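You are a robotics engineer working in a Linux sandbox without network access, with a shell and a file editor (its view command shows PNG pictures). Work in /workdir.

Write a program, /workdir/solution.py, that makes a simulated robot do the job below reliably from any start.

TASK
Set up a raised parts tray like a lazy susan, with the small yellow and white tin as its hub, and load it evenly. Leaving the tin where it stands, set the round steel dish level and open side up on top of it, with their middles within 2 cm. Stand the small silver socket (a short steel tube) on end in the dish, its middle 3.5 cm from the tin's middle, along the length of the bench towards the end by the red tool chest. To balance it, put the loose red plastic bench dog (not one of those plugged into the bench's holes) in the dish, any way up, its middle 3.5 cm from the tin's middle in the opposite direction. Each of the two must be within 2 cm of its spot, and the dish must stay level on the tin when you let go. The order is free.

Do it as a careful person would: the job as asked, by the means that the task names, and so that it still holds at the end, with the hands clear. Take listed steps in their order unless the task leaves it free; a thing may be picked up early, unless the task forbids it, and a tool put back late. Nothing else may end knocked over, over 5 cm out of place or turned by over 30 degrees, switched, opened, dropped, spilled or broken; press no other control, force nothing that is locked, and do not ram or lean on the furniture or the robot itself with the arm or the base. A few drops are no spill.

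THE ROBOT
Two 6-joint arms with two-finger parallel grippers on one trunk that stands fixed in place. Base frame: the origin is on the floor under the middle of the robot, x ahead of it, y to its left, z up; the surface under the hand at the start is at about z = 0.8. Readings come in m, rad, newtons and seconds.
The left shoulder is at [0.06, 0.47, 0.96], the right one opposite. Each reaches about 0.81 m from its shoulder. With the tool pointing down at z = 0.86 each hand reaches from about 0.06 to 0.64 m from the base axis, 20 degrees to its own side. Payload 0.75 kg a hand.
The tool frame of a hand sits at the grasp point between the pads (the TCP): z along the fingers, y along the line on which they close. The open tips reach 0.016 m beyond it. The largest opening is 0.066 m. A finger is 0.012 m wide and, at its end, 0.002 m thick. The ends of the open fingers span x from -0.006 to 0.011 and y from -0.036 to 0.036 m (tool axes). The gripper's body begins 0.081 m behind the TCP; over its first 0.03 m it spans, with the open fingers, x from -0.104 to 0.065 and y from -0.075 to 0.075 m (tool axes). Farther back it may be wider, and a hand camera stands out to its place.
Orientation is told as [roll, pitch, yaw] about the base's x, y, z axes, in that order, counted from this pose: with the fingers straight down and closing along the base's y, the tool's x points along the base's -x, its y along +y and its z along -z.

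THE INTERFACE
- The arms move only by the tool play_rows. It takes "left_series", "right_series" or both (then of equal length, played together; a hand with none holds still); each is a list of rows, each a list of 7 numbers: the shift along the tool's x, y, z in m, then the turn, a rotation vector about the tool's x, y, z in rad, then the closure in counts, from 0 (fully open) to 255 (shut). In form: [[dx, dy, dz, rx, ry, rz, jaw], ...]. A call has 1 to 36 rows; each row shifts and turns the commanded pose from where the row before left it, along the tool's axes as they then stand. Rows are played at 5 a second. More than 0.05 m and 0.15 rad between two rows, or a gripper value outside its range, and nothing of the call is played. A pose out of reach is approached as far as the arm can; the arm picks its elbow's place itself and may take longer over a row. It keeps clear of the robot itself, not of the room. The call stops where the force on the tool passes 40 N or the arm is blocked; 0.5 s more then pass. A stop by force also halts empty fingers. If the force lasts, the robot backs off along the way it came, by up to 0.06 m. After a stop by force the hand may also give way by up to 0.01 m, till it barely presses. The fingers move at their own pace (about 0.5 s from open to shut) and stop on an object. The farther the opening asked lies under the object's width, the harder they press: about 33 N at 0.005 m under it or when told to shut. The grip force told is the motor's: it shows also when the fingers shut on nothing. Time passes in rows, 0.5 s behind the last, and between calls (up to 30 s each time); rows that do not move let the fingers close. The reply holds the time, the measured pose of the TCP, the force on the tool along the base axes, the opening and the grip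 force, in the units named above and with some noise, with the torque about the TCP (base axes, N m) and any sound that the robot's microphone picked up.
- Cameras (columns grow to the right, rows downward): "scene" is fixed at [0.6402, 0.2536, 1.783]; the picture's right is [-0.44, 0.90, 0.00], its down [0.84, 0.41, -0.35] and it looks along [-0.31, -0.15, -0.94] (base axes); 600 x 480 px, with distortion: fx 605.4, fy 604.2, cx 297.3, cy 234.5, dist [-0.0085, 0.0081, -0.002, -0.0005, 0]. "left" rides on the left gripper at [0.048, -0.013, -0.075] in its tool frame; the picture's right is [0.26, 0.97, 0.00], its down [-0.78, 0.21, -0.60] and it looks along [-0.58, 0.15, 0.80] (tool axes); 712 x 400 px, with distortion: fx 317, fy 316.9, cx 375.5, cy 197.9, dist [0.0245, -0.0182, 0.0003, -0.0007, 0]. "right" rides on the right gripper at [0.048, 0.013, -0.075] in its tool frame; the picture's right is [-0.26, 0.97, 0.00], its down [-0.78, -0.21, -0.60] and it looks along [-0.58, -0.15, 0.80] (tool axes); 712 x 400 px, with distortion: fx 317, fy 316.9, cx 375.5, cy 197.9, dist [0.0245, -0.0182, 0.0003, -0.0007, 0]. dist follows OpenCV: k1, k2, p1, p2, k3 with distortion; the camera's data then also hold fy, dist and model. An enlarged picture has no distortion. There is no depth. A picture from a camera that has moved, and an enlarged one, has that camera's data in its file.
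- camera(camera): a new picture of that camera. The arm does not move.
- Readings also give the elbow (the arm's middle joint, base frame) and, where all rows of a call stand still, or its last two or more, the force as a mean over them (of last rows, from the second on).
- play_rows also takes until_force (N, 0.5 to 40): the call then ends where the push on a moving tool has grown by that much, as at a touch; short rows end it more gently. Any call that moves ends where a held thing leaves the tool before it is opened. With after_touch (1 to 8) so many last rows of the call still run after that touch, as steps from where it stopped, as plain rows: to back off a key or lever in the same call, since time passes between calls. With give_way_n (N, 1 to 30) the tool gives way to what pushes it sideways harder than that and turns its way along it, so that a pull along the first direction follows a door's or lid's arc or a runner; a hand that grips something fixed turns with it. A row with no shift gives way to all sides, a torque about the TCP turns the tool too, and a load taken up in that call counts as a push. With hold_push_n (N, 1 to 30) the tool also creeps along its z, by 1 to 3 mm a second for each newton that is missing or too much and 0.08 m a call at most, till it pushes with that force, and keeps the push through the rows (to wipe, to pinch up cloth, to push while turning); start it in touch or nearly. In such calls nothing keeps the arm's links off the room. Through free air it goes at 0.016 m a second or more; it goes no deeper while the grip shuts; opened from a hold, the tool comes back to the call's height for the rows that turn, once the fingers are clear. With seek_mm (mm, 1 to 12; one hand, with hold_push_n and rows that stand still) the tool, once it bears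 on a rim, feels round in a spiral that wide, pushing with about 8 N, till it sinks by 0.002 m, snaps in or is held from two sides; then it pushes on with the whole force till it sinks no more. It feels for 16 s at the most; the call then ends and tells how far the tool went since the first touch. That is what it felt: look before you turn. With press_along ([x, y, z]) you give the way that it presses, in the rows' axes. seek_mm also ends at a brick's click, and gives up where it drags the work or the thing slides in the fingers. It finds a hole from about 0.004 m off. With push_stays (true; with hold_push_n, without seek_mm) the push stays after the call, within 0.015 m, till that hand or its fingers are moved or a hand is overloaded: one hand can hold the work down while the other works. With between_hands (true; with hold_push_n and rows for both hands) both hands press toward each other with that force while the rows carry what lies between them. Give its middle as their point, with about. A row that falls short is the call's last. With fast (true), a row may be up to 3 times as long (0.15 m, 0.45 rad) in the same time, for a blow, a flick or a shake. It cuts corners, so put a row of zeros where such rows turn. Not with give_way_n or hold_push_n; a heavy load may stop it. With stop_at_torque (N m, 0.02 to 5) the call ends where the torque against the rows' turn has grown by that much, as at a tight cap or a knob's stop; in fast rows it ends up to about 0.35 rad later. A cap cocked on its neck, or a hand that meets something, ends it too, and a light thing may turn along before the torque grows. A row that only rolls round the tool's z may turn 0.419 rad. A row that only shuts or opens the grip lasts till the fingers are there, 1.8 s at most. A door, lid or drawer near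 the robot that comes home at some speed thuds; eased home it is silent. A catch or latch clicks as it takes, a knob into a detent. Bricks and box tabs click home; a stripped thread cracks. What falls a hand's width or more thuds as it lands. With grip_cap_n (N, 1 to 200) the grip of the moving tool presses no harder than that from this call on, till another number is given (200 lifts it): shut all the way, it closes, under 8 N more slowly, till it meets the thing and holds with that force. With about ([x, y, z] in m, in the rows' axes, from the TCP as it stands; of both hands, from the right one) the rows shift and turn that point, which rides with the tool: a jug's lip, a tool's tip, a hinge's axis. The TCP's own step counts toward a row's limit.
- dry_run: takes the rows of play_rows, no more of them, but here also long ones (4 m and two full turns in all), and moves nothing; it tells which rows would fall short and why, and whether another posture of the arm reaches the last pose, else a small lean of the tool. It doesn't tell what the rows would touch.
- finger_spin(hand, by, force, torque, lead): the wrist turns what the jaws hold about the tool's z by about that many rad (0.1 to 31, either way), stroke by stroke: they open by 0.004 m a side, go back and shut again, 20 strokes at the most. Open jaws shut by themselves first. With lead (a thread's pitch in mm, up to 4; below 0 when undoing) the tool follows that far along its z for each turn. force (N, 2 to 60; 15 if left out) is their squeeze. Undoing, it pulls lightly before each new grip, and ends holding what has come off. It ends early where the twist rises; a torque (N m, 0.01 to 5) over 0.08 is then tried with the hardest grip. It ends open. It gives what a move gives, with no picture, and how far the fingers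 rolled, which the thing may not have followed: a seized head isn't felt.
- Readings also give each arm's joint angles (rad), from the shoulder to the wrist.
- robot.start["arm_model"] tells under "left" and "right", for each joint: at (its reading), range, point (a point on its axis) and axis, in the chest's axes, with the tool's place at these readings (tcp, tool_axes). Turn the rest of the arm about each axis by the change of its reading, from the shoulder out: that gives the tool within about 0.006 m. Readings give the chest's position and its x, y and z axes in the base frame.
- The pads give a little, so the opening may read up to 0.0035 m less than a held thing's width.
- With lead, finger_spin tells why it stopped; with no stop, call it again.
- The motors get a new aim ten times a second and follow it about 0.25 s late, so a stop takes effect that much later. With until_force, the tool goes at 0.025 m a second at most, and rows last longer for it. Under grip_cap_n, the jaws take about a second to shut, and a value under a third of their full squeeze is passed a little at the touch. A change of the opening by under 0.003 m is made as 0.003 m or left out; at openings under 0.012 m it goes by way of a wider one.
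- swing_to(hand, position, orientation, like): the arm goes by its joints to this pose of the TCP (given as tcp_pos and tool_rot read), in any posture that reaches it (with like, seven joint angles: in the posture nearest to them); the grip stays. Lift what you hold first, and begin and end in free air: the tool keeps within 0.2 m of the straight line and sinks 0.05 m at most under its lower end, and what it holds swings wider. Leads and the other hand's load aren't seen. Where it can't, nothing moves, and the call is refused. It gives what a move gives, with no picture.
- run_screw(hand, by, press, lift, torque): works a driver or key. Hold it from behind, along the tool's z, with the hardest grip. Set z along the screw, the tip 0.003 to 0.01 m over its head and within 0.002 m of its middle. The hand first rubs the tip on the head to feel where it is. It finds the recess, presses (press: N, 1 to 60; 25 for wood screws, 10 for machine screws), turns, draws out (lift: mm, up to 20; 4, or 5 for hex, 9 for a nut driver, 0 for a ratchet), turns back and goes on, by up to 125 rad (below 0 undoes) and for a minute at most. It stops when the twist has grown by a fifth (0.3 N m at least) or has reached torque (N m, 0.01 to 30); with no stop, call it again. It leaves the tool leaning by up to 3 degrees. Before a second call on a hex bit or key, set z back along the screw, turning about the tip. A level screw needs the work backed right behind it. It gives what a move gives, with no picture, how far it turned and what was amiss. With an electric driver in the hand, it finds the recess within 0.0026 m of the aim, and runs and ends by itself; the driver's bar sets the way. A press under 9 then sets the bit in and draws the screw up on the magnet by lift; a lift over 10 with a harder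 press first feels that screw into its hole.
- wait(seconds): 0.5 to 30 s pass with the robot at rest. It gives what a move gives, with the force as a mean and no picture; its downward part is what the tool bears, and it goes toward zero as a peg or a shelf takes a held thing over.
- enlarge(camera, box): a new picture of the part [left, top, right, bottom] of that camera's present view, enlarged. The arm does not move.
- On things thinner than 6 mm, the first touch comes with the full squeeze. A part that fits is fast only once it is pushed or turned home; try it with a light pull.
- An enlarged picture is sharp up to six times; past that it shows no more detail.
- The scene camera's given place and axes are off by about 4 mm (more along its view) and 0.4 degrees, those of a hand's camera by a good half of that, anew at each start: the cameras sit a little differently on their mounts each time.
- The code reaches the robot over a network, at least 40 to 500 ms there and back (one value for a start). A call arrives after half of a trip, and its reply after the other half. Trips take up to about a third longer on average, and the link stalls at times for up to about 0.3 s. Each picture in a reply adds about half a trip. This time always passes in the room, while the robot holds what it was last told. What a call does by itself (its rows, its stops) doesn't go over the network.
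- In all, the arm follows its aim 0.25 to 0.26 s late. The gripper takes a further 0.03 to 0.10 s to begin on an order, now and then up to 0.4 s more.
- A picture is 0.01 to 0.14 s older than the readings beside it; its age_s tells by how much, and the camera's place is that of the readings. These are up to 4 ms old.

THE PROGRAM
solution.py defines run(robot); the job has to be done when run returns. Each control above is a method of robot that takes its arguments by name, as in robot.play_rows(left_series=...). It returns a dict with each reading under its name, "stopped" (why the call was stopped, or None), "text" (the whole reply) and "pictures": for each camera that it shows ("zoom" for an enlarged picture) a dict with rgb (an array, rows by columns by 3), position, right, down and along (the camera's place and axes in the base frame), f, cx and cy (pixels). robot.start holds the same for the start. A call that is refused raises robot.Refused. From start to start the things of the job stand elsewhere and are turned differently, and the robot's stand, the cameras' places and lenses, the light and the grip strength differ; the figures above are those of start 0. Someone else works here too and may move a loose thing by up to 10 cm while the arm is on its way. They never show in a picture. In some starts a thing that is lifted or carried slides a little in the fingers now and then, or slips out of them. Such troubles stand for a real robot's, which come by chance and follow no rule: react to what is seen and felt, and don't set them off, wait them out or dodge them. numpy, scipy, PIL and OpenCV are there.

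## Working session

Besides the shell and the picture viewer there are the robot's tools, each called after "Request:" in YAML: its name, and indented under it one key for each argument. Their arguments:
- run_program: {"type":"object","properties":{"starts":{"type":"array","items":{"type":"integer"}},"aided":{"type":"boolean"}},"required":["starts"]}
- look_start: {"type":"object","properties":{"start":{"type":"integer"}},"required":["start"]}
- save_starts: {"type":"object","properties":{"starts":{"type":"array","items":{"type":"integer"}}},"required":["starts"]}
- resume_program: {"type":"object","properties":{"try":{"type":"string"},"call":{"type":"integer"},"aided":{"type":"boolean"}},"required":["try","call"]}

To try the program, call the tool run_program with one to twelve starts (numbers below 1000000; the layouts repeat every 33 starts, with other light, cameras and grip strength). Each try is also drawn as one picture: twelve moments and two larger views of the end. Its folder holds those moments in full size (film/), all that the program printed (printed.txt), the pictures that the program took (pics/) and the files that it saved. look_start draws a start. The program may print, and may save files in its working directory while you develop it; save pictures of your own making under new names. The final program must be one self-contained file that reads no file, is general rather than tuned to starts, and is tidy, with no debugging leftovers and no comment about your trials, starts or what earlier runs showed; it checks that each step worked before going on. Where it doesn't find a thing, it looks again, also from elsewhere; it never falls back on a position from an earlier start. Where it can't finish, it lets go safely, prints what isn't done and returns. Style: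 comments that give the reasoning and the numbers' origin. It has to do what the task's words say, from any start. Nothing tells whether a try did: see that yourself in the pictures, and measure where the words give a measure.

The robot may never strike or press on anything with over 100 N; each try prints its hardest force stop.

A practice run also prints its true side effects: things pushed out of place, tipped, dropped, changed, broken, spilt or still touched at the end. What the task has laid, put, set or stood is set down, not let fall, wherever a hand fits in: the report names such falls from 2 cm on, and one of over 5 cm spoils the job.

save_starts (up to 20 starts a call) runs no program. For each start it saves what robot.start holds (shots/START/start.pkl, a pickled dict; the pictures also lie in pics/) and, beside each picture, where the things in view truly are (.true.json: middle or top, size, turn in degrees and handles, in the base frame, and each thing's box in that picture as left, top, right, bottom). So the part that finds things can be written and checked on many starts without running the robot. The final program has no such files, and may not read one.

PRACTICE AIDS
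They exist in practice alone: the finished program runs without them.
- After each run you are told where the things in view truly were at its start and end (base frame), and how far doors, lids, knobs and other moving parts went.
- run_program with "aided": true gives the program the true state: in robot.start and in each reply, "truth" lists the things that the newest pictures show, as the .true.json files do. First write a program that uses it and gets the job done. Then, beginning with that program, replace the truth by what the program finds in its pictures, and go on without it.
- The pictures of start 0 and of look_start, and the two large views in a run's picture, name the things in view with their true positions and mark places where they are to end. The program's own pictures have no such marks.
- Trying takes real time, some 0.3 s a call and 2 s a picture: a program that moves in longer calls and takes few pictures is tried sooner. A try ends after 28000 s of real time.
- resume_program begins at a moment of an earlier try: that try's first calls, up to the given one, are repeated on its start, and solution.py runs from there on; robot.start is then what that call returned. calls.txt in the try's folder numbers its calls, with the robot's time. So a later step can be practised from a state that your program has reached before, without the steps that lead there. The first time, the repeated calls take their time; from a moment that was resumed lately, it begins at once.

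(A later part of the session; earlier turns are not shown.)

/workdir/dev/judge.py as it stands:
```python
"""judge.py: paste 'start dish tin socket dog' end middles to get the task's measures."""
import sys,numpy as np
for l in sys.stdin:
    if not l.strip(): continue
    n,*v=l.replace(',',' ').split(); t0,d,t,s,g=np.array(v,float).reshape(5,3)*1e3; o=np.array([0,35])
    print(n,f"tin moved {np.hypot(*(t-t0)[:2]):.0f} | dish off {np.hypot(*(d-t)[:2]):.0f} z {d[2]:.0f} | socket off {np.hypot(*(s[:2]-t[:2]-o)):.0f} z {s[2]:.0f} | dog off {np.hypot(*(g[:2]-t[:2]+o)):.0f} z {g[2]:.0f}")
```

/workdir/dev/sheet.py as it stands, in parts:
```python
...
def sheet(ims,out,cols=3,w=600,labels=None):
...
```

View /workdir/view/a.png

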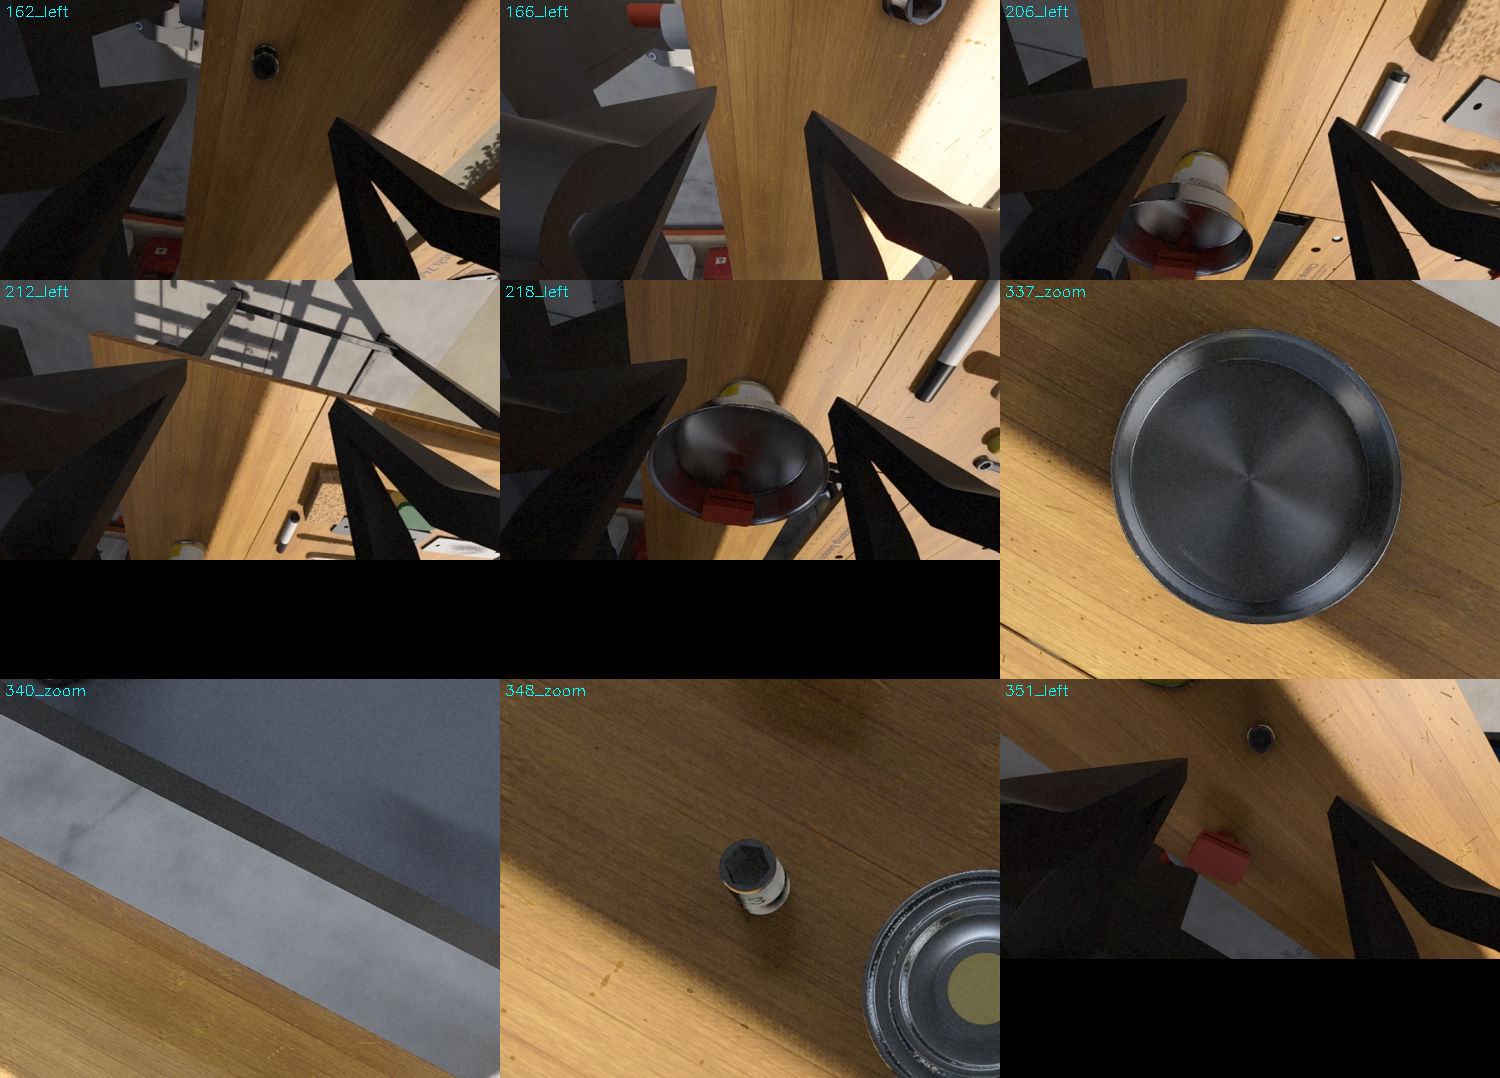

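Request:
run_program:
  starts: [683,684,685,686,687]

```text
start 683: the program ran to its end; ended at 271 s after 159 calls; force stops 0; side effects: none; picture: runs/040_start683/film.png
truly, at the start (base frame, m): steel parts dish middle [0.406, 0.328, 0.821], turned 167.0 degrees; small wax polish tin middle [0.491, 0.028, 0.836], turned -90.0 degrees; thirteen millimetre socket middle [0.514, -0.209, 0.814], turned -169.0 degrees; bench dog middle [0.467, -0.111, 0.82], turned -115.0 degrees; left vice crank middle [0.353, 0.049, 0.739], turned to 0.0 degrees (shut -144.0, open 4680.0); marker cap middle [0.605, 0.265, 0.81], turned 5.0 degrees; marker pen middle [0.6, 0.316, 0.809], turned 5.0 degrees; vice jaw middle [0.676, -0.267, 0.789], slid to 0.0 (shut -0.002, open 0.065)
truly, at the end (base frame, m): steel parts dish middle [0.495, 0.024, 0.893], turned 124.0 degrees; small wax polish tin middle [0.492, 0.027, 0.836], turned -90.0 degrees; thirteen millimetre socket middle [0.49, 0.063, 0.9], turned -166.0 degrees; bench dog middle [0.488, -0.008, 0.906], turned -135.0 degrees
truly, parts that move: left vice crank turns from -144 (shut) to 4680 (open) degrees: 0 at the start, 0 to 0 on the way, 0 at the end; vice jaw slides from -2 (shut) to 65 (open) mm: 0 at the start, 0 to 0 on the way, 0 at the end
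The dish is on the tin, with the socket and the dog at their spots.

start 684: the program ran to its end; ended at 270 s after 188 calls; force stops 0; side effects: none; picture: runs/040_start684/film.png
truly, at the start (base frame, m): steel parts dish middle [0.474, 0.109, 0.821], turned 168.0 degrees; small wax polish tin middle [0.494, -0.219, 0.836], turned -90.0 degrees; thirteen millimetre socket middle [0.522, -0.325, 0.814], turned -41.0 degrees; bench dog middle [0.375, -0.498, 0.82], turned 18.0 degrees; left vice crank middle [0.353, -0.051, 0.739], turned to 0.0 degrees (shut -144.0, open 4680.0); marker cap middle [0.605, 0.165, 0.81], turned 5.0 degrees; marker pen middle [0.6, 0.216, 0.809], turned 5.0 degrees
truly, at the end (base frame, m): steel parts dish middle [0.497, -0.219, 0.893], turned 153.0 degrees; small wax polish tin middle [0.495, -0.218, 0.836], turned -90.0 degrees; thirteen millimetre socket middle [0.494, -0.184, 0.9], turned 13.0 degrees; bench dog middle [0.495, -0.253, 0.899], turned 0.0 degrees
truly, parts that move: left vice crank turns from -144 (shut) to 4680 (open) degrees: 0 at the start, 0 to 0 on the way, 0 at the end; vice jaw slides from -2 (shut) to 65 (open) mm: 0 at the start, 0 to 0 on the way, 0 at the end; right vice crank turns from -144 (shut) to 4680 (open) degrees: 0 at the start, 0 to 0 on the way, 0 at the end
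Setback: the dog is not where it was.
The dish is on the tin, with the socket and the dog at their spots.

start 685: the program ran to its end; ended at 221 s after 148 calls; force stops 0; side effects: none; picture: runs/040_start685/film.png
truly, at the start (base frame, m): steel parts dish middle [0.388, 0.195, 0.821], turned 6.0 degrees; small wax polish tin middle [0.308, -0.043, 0.836], turned -90.0 degrees; thirteen millimetre socket middle [0.415, -0.24, 0.814], turned 86.0 degrees; bench dog middle [0.323, -0.213, 0.82], turned 99.0 degrees; left vice crank middle [0.353, -0.001, 0.739], turned to 0.0 degrees (shut -144.0, open 4680.0); vice jaw middle [0.676, -0.317, 0.789], slid to 0.0 (shut -0.002, open 0.065)
truly, at the end (base frame, m): steel parts dish middle [0.309, -0.045, 0.893], turned -14.0 degrees; small wax polish tin middle [0.309, -0.044, 0.836], turned -93.0 degrees; thirteen millimetre socket middle [0.309, -0.01, 0.9], turned 148.0 degrees; bench dog middle [0.306, -0.08, 0.903], turned 119.0 degrees
truly, parts that move: left vice crank turns from -144 (shut) to 4680 (open) degrees: 0 at the start, 0 to 0 on the way, 0 at the end; vice jaw slides from -2 (shut) to 65 (open) mm: 0 at the start, 0 to 0 on the way, 0 at the end; right vice crank turns from -144 (shut) to 4680 (open) degrees: 0 at the start, 0 to 0 on the way, 0 at the end
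Setback: the dog is not where it was.
The dish is on the tin, with the socket and the dog at their spots.

start 686: the program ran to its end; ended at 333 s after 215 calls; force stops 0; side effects: none; picture: runs/040_start686/film.png
truly, at the start (base frame, m): steel parts dish middle [0.462, 0.324, 0.821], turned 74.0 degrees; small wax polish tin middle [0.355, 0.091, 0.836], turned -90.0 degrees; thirteen millimetre socket middle [0.507, 0.048, 0.814], turned -31.0 degrees; bench dog middle [0.433, 0.006, 0.82], turned -148.0 degrees; left vice crank middle [0.353, -0.001, 0.739], turned to 0.0 degrees (shut -144.0, open 4680.0); marker pen middle [0.6, 0.266, 0.809], turned 5.0 degrees; marker cap middle [0.605, 0.215, 0.81], turned 5.0 degrees; sanding block middle [0.625, 0.405, 0.815], turned -82.0 degrees
truly, at the end (base frame, m): steel parts dish middle [0.353, 0.091, 0.893], turned 47.0 degrees; small wax polish tin middle [0.355, 0.091, 0.836], turned -90.0 degrees; thirteen millimetre socket middle [0.355, 0.126, 0.9], turned 156.0 degrees; bench dog middle [0.356, 0.056, 0.899], turned 180.0 degrees
truly, parts that move: left vice crank turns from -144 (shut) to 4680 (open) degrees: 0 at the start, 0 to 0 on the way, 0 at the end; vice jaw slides from -2 (shut) to 65 (open) mm: 0 at the start, 0 to 0 on the way, 0 at the end
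Setback: the dog is not where it was.
The dish is on the tin, with the socket and the dog at their spots.

start 687: the program ran to its end; ended at 303 s after 177 calls; force stops 0; side effects: none; picture: runs/040_start687/film.png
truly, at the start (base frame, m): steel parts dish middle [0.43, 0.281, 0.821], turned 64.0 degrees; small wax polish tin middle [0.399, 0.019, 0.836], turned -90.0 degrees; thirteen millimetre socket middle [0.484, -0.263, 0.814], turned 13.0 degrees; bench dog middle [0.36, -0.283, 0.82], turned 140.0 degrees; left vice crank middle [0.403, -0.001, 0.739], turned to 0.0 degrees (shut -144.0, open 4680.0); marker cap middle [0.655, 0.215, 0.81], turned 5.0 degrees; marker pen middle [0.65, 0.266, 0.809], turned 5.0 degrees; vice jaw middle [0.726, -0.317, 0.789], slid to 0.0 (shut -0.002, open 0.065)
truly, at the end (base frame, m): steel parts dish middle [0.4, 0.018, 0.893], turned 37.0 degrees; small wax polish tin middle [0.399, 0.018, 0.836], turned -90.0 degrees; thirteen millimetre socket middle [0.402, 0.057, 0.9], turned 60.0 degrees; bench dog middle [0.4, -0.016, 0.903], turned 75.0 degrees
truly, parts that move: left vice crank turns from -144 (shut) to 4680 (open) degrees: 0 at the start, 0 to 0 on the way, 0 at the end; vice jaw slides from -2 (shut) to 65 (open) mm: 0 at the start, 0 to 0 on the way, 0 at the end; right vice crank turns from -144 (shut) to 4680 (open) degrees: 0 at the start, 0 to 0 on the way, 0 at the end
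Setback: the dog is not where it was.
The dish is on the tin, with the socket and the dog at their spots.
```

```bash
cd /workdir && cat >> dev/v3_results.txt <<'E'
683 0.491 0.028 0.836  0.495 0.024 0.893  0.492 0.027 0.836  0.49 0.063 0.9  0.488 -0.008 0.906
684 0.494 -0.219 0.836  0.497 -0.219 0.893  0.495 -0.218 0.836  0.494 -0.184 0.9  0.495 -0.253 0.899
685 0.308 -0.043 0.836  0.309 -0.045 0.893  0.309 -0.044 0.836  0.309 -0.01 0.9  0.306 -0.08 0.903
686 0.355 0.091 0.836  0.353 0.091 0.893  0.355 0.091 0.836  0.355 0.126 0.9  0.356 0.056 0.899
687 0.399 0.019 0.836  0.4 0.018 0.893  0.399 0.018 0.836  0.402 0.057 0.9  0.4 -0.016 0.903
E
python dev/judge.py < dev/v3_results.txt | tail -5
```

```text
683 tin moved 1 | dish off 4 z 893 | socket off 2 z 900 | dog off 4 z 906
684 tin moved 1 | dish off 2 z 893 | socket off 1 z 900 | dog off 0 z 899
685 tin moved 1 | dish off 1 z 893 | socket off 1 z 900 | dog off 3 z 903
686 tin moved 0 | dish off 2 z 893 | socket off 0 z 900 | dog off 1 z 899
687 tin moved 1 | dish off 1 z 893 | socket off 5 z 900 | dog off 1 z 903
```

Request:
run_program:
  starts: [688,689,690,691,692]

```text
start 688: the program ran to its end; ended at 237 s after 142 calls; force stops 0; side effects: none; picture: runs/041_start688/film.png
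truly, at the start (base frame, m): steel parts dish middle [0.432, 0.042, 0.821], turned 121.0 degrees; small wax polish tin middle [0.456, -0.163, 0.836], turned -90.0 degrees; thirteen millimetre socket middle [0.575, -0.211, 0.814], turned 68.0 degrees; bench dog middle [0.469, -0.436, 0.82], turned 101.0 degrees; left vice crank middle [0.403, 0.049, 0.739], turned to 0.0 degrees (shut -144.0, open 4680.0); right vice crank middle [0.403, -0.582, 0.739], turned to 0.0 degrees (shut -144.0, open 4680.0); vice jaw middle [0.726, -0.267, 0.789], slid to 0.0 (shut -0.002, open 0.065)
truly, at the end (base frame, m): steel parts dish middle [0.46, -0.16, 0.893], turned 114.0 degrees; small wax polish tin middle [0.457, -0.163, 0.836], turned -91.0 degrees; thirteen millimetre socket middle [0.457, -0.125, 0.9], turned 52.0 degrees; bench dog middle [0.457, -0.199, 0.903], turned -105.0 degrees
truly, parts that move: left vice crank turns from -144 (shut) to 4680 (open) degrees: 0 at the start, 0 to 0 on the way, 0 at the end; right vice crank turns from -144 (shut) to 4680 (open) degrees: 0 at the start, 0 to 0 on the way, 0 at the end; vice jaw slides from -2 (shut) to 65 (open) mm: 0 at the start, 0 to 0 on the way, 0 at the end
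Setback: the dog is not where it was.
The dish is on the tin, with the socket and the dog at their spots.

start 689: the program ran to its end; ended at 276 s after 159 calls; force stops 0; side effects: none; picture: runs/041_start689/film.png
truly, at the start (base frame, m): steel parts dish middle [0.488, 0.367, 0.821], turned -177.0 degrees; small wax polish tin middle [0.34, 0.122, 0.836], turned -90.0 degrees; thirteen millimetre socket middle [0.521, -0.065, 0.814], turned -43.0 degrees; bench dog middle [0.454, -0.048, 0.82], turned 57.0 degrees; left vice crank middle [0.353, 0.049, 0.739], turned to 0.0 degrees (shut -144.0, open 4680.0); marker cap middle [0.605, 0.265, 0.81], turned 5.0 degrees; marker pen middle [0.6, 0.316, 0.809], turned 5.0 degrees; sanding block middle [0.625, 0.455, 0.815], turned -82.0 degrees; vice jaw middle [0.676, -0.267, 0.789], slid to 0.0 (shut -0.002, open 0.065)
truly, at the end (base frame, m): steel parts dish middle [0.339, 0.125, 0.893], turned 134.0 degrees; small wax polish tin middle [0.34, 0.122, 0.836], turned -90.0 degrees; thirteen millimetre socket middle [0.343, 0.155, 0.9], turned -75.0 degrees; bench dog middle [0.339, 0.087, 0.906], turned 73.0 degrees
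truly, parts that move: left vice crank turns from -144 (shut) to 4680 (open) degrees: 0 at the start, 0 to 0 on the way, 0 at the end; vice jaw slides from -2 (shut) to 65 (open) mm: 0 at the start, 0 to 0 on the way, 0 at the end
The dish is on the tin, with the socket and the dog at their spots.

start 690: the program ran to its end; ended at 425 s after 224 calls; force stops 0; side effects: none; picture: runs/041_start690/film.png
truly, at the start (base frame, m): steel parts dish middle [0.412, 0.141, 0.821], turned 105.0 degrees; small wax polish tin middle [0.419, -0.045, 0.836], turned -90.0 degrees; thirteen millimetre socket middle [0.516, -0.175, 0.814], turned 71.0 degrees; bench dog middle [0.442, -0.121, 0.82], turned -68.0 degrees; left vice crank middle [0.353, 0.049, 0.739], turned to 0.0 degrees (shut -144.0, open 4680.0); marker cap middle [0.605, 0.265, 0.81], turned 5.0 degrees; marker pen middle [0.6, 0.316, 0.809], turned 5.0 degrees
truly, at the end (base frame, m): steel parts dish middle [0.421, -0.047, 0.893], turned 129.0 degrees; small wax polish tin middle [0.421, -0.045, 0.836], turned -93.0 degrees; thirteen millimetre socket middle [0.42, -0.007, 0.9], turned 70.0 degrees; bench dog middle [0.419, -0.082, 0.906], turned -120.0 degrees
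truly, parts that move: left vice crank turns from -144 (shut) to 4680 (open) degrees: 0 at the start, 0 to 0 on the way, 0 at the end; vice jaw slides from -2 (shut) to 65 (open) mm: 0 at the start, 0 to 0 on the way, 0 at the end; right vice crank turns from -144 (shut) to 4680 (open) degrees: 0 at the start, 0 to 0 on the way, 0 at the end
Setback: the left arm was stopped: stopped in row 7 (left hand): the held thing left the tool; the commanded pose is now the measured one.
The dish is on the tin, with the socket and the dog at their spots.

start 691: the program ran to its end; ended at 242 s after 161 calls; force stops 0; side effects: none; picture: runs/041_start691/film.png
truly, at the start (base frame, m): steel parts dish middle [0.443, 0.363, 0.821], turned 177.0 degrees; small wax polish tin middle [0.409, 0.118, 0.836], turned -90.0 degrees; thirteen millimetre socket middle [0.518, -0.051, 0.814], turned -6.0 degrees; bench dog middle [0.376, -0.105, 0.82], turned -125.0 degrees; left vice crank middle [0.353, -0.001, 0.739], turned to 0.0 degrees (shut -144.0, open 4680.0); marker pen middle [0.6, 0.266, 0.809], turned 5.0 degrees; marker cap middle [0.605, 0.215, 0.81], turned 5.0 degrees; sanding block middle [0.625, 0.405, 0.815], turned -82.0 degrees
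truly, at the end (base frame, m): steel parts dish middle [0.409, 0.116, 0.893], turned 166.0 degrees; small wax polish tin middle [0.409, 0.117, 0.836], turned -89.0 degrees; thirteen millimetre socket middle [0.41, 0.152, 0.9], turned 150.0 degrees; bench dog middle [0.408, 0.084, 0.906], turned -150.0 degrees
truly, parts that move: left vice crank turns from -144 (shut) to 4680 (open) degrees: 0 at the start, 0 to 0 on the way, 0 at the end; vice jaw slides from -2 (shut) to 65 (open) mm: 0 at the start, 0 to 0 on the way, 0 at the end
The dish is on the tin, with the socket and the dog at their spots.

start 692: the program ran to its end; ended at 269 s after 178 calls; force stops 0; side effects: none; picture: runs/041_start692/film.png
truly, at the start (base frame, m): steel parts dish middle [0.401, 0.243, 0.821], turned -47.0 degrees; small wax polish tin middle [0.387, -0.01, 0.836], turned -90.0 degrees; thirteen millimetre socket middle [0.473, -0.21, 0.814], turned 125.0 degrees; bench dog middle [0.313, -0.029, 0.82], turned 81.0 degrees; left vice crank middle [0.353, -0.051, 0.739], turned to 0.0 degrees (shut -144.0, open 4680.0); marker cap middle [0.605, 0.165, 0.81], turned 5.0 degrees; marker pen middle [0.6, 0.216, 0.809], turned 5.0 degrees; sanding block middle [0.625, 0.355, 0.815], turned -82.0 degrees
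truly, at the end (base frame, m): steel parts dish middle [0.389, -0.012, 0.893], turned -52.0 degrees; small wax polish tin middle [0.388, -0.011, 0.836], turned -92.0 degrees; thirteen millimetre socket middle [0.388, 0.027, 0.9], turned 152.0 degrees; bench dog middle [0.385, -0.043, 0.899], turned 164.0 degrees
truly, parts that move: left vice crank turns from -144 (shut) to 4680 (open) degrees: 0 at the start, 0 to 0 on the way, 0 at the end; vice jaw slides from -2 (shut) to 65 (open) mm: 0 at the start, 0 to 0 on the way, 0 at the end
Setback: the dog is not where it was.
Setback: the right arm was stopped: stopped in row 1 (right hand): the held thing left the tool; the commanded pose is now the measured one.
The dish is on the tin, with the socket and the dog at their spots.
```

```bash
cd /workdir && cat >> dev/v3_results.txt <<'E'
688 0.456 -0.163 0.836  0.46 -0.16 0.893  0.457 -0.163 0.836  0.457 -0.125 0.9  0.457 -0.199 0.903
689 0.34 0.122 0.836  0.339 0.125 0.893  0.34 0.122 0.836  0.343 0.155 0.9  0.339 0.087 0.906
690 0.419 -0.045 0.836  0.421 -0.047 0.893  0.421 -0.045 0.836  0.42 -0.007 0.9  0.419 -0.082 0.906
691 0.409 0.118 0.836  0.409 0.116 0.893  0.409 0.117 0.836  0.41 0.152 0.9  0.408 0.084 0.906
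692 0.387 -0.01 0.836  0.389 -0.012 0.893  0.388 -0.011 0.836  0.388 0.027 0.9  0.385 -0.043 0.899
E
python dev/judge.py < dev/v3_results.txt | tail -5
python - <<'E'
import numpy as np,glob,re,sys,cv2,collections
a=np.loadtxt('dev/v3_results.txt'); t0,d,t,s,g=a[:,1:].reshape(-1,5,3).transpose(1,0,2)*1e3; o=np.array([0,35])
n=lambda v:np.linalg.norm(v,axis=1).max().round(1)
print(len(a),'max mm: tin',n((t-t0)[:,:2]),'dish',n((d-t)[:,:2]),'socket',n(s[:,:2]-t[:,:2]-o),'dog',n(g[:,:2]-t[:,:2]+o),'z',set(d[:,2]),set(s[:,2]),set(g[:,2]))
c=collections.defaultdict(list); ims=[];lab=[]
runs=[r for k in range(36,42) for r in sorted(glob.glob(f'runs/0{k}_*'))]
for r in runs:
    for l in open(r+'/printed.txt'):
        if 'Setback' in l: c['slip out' if 'left the tool' in l or 'slipped' in l else 'moved' if 'not where' in l else l.strip()].append(r[-3:])
    z=sorted(glob.glob(r+'/pics/*_zoom.png'))[-3]
    ims.append(np.uint8(255*(cv2.imread(z)[...,::-1]/255)**.6)); lab.append(r[-3:])
for k,v in c.items(): print(k,len(v),len(set(v)),v)
sys.path.insert(0,'dev'); from sheet import sheet
sheet(ims,'view/a.png',7,230,lab)
E
md5sum solution.py dev/final_v3.py runs/041_start692/solution.py; grep -niE 'start [0-9]|trial|earlier run|debug|todo|tries' solution.py
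```

```text
688 tin moved 1 | dish off 4 z 893 | socket off 3 z 900 | dog off 1 z 903
689 tin moved 0 | dish off 3 z 893 | socket off 4 z 900 | dog off 1 z 906
690 tin moved 2 | dish off 2 z 893 | socket off 3 z 900 | dog off 3 z 906
691 tin moved 1 | dish off 1 z 893 | socket off 1 z 900 | dog off 2 z 906
692 tin moved 1 | dish off 1 z 893 | socket off 3 z 900 | dog off 4 z 899
33 max mm: tin 4.5 dish 4.5 socket 5.1 dog 6.4 z {np.float64(893.0)} {np.float64(900.0)} {np.float64(906.0), np.float64(899.0), np.float64(903.0)}
moved 17 17 ['662', '664', '665', '668', '672', '676', '677', '679', '680', '681', '682', '684', '685', '686', '687', '688', '692']
Setback: the dish has slid too far in the fingers, and needs a new grip. 1 1 ['663']
slip out 8 6 ['663', '665', '665', '665', '666', '670', '690', '692']
bcb96174ee906effec424f3e52e53d09  solution.py
bcb96174ee906effec424f3e52e53d09  dev/final_v3.py
bcb96174ee906effec424f3e52e53d09  runs/041_start692/solution.py
524:    tries = []
535:        tries += [refine(replace(guess, place=place), views, (doubt, doubt, 0), twist) for guess in guesses]
536:    best = max(tries, key=lambda thing: thing.fit)
```

View /workdir/view/a.png

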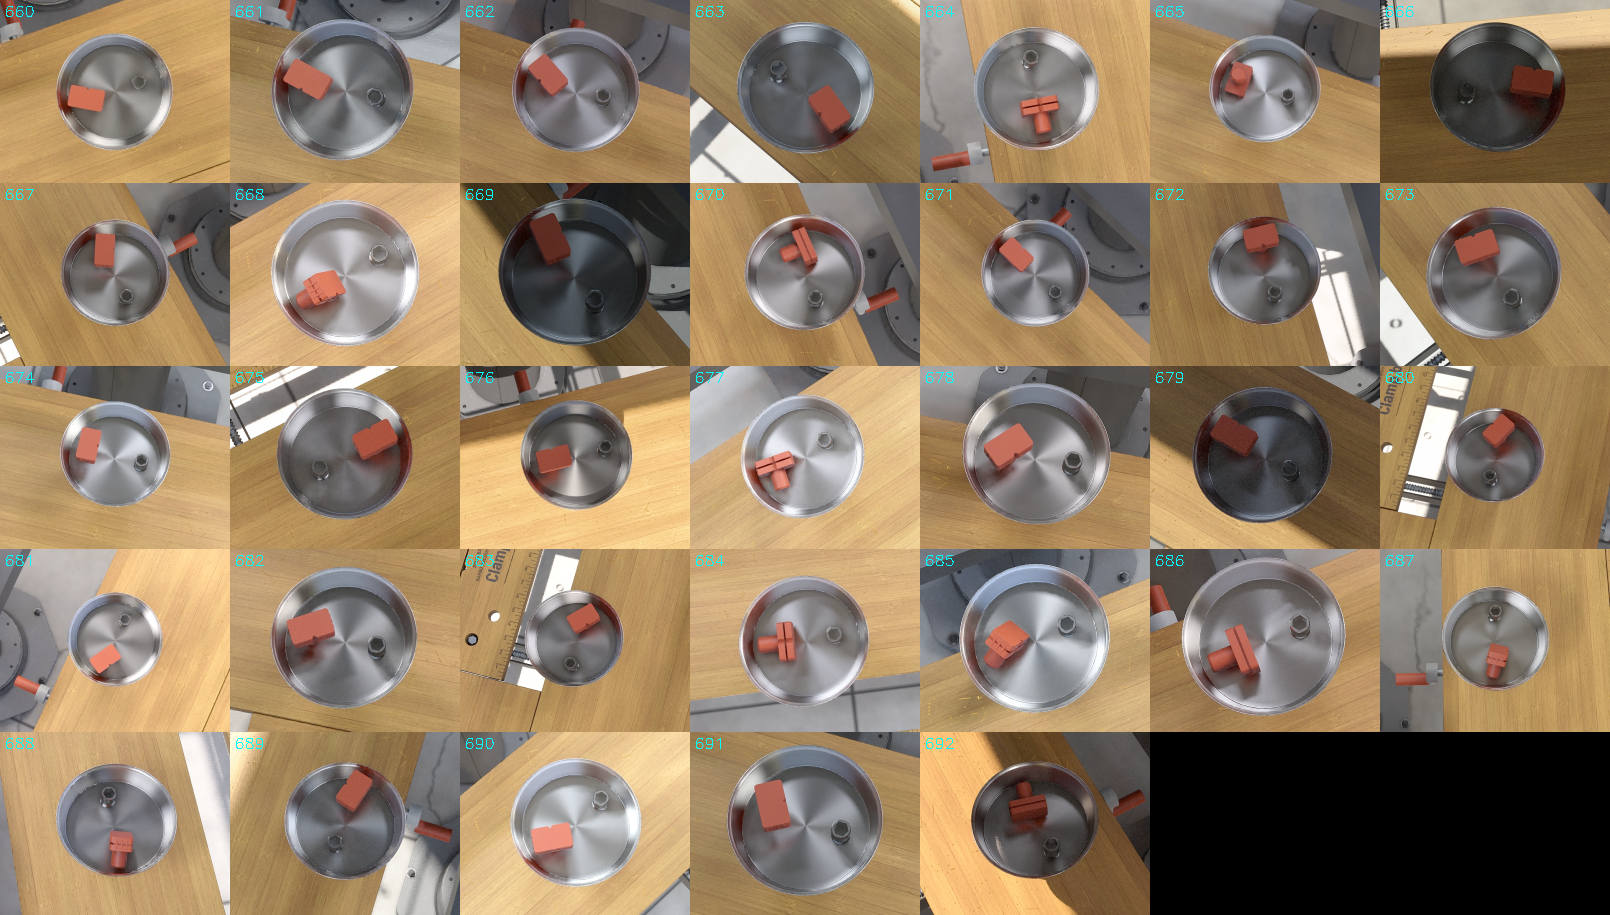

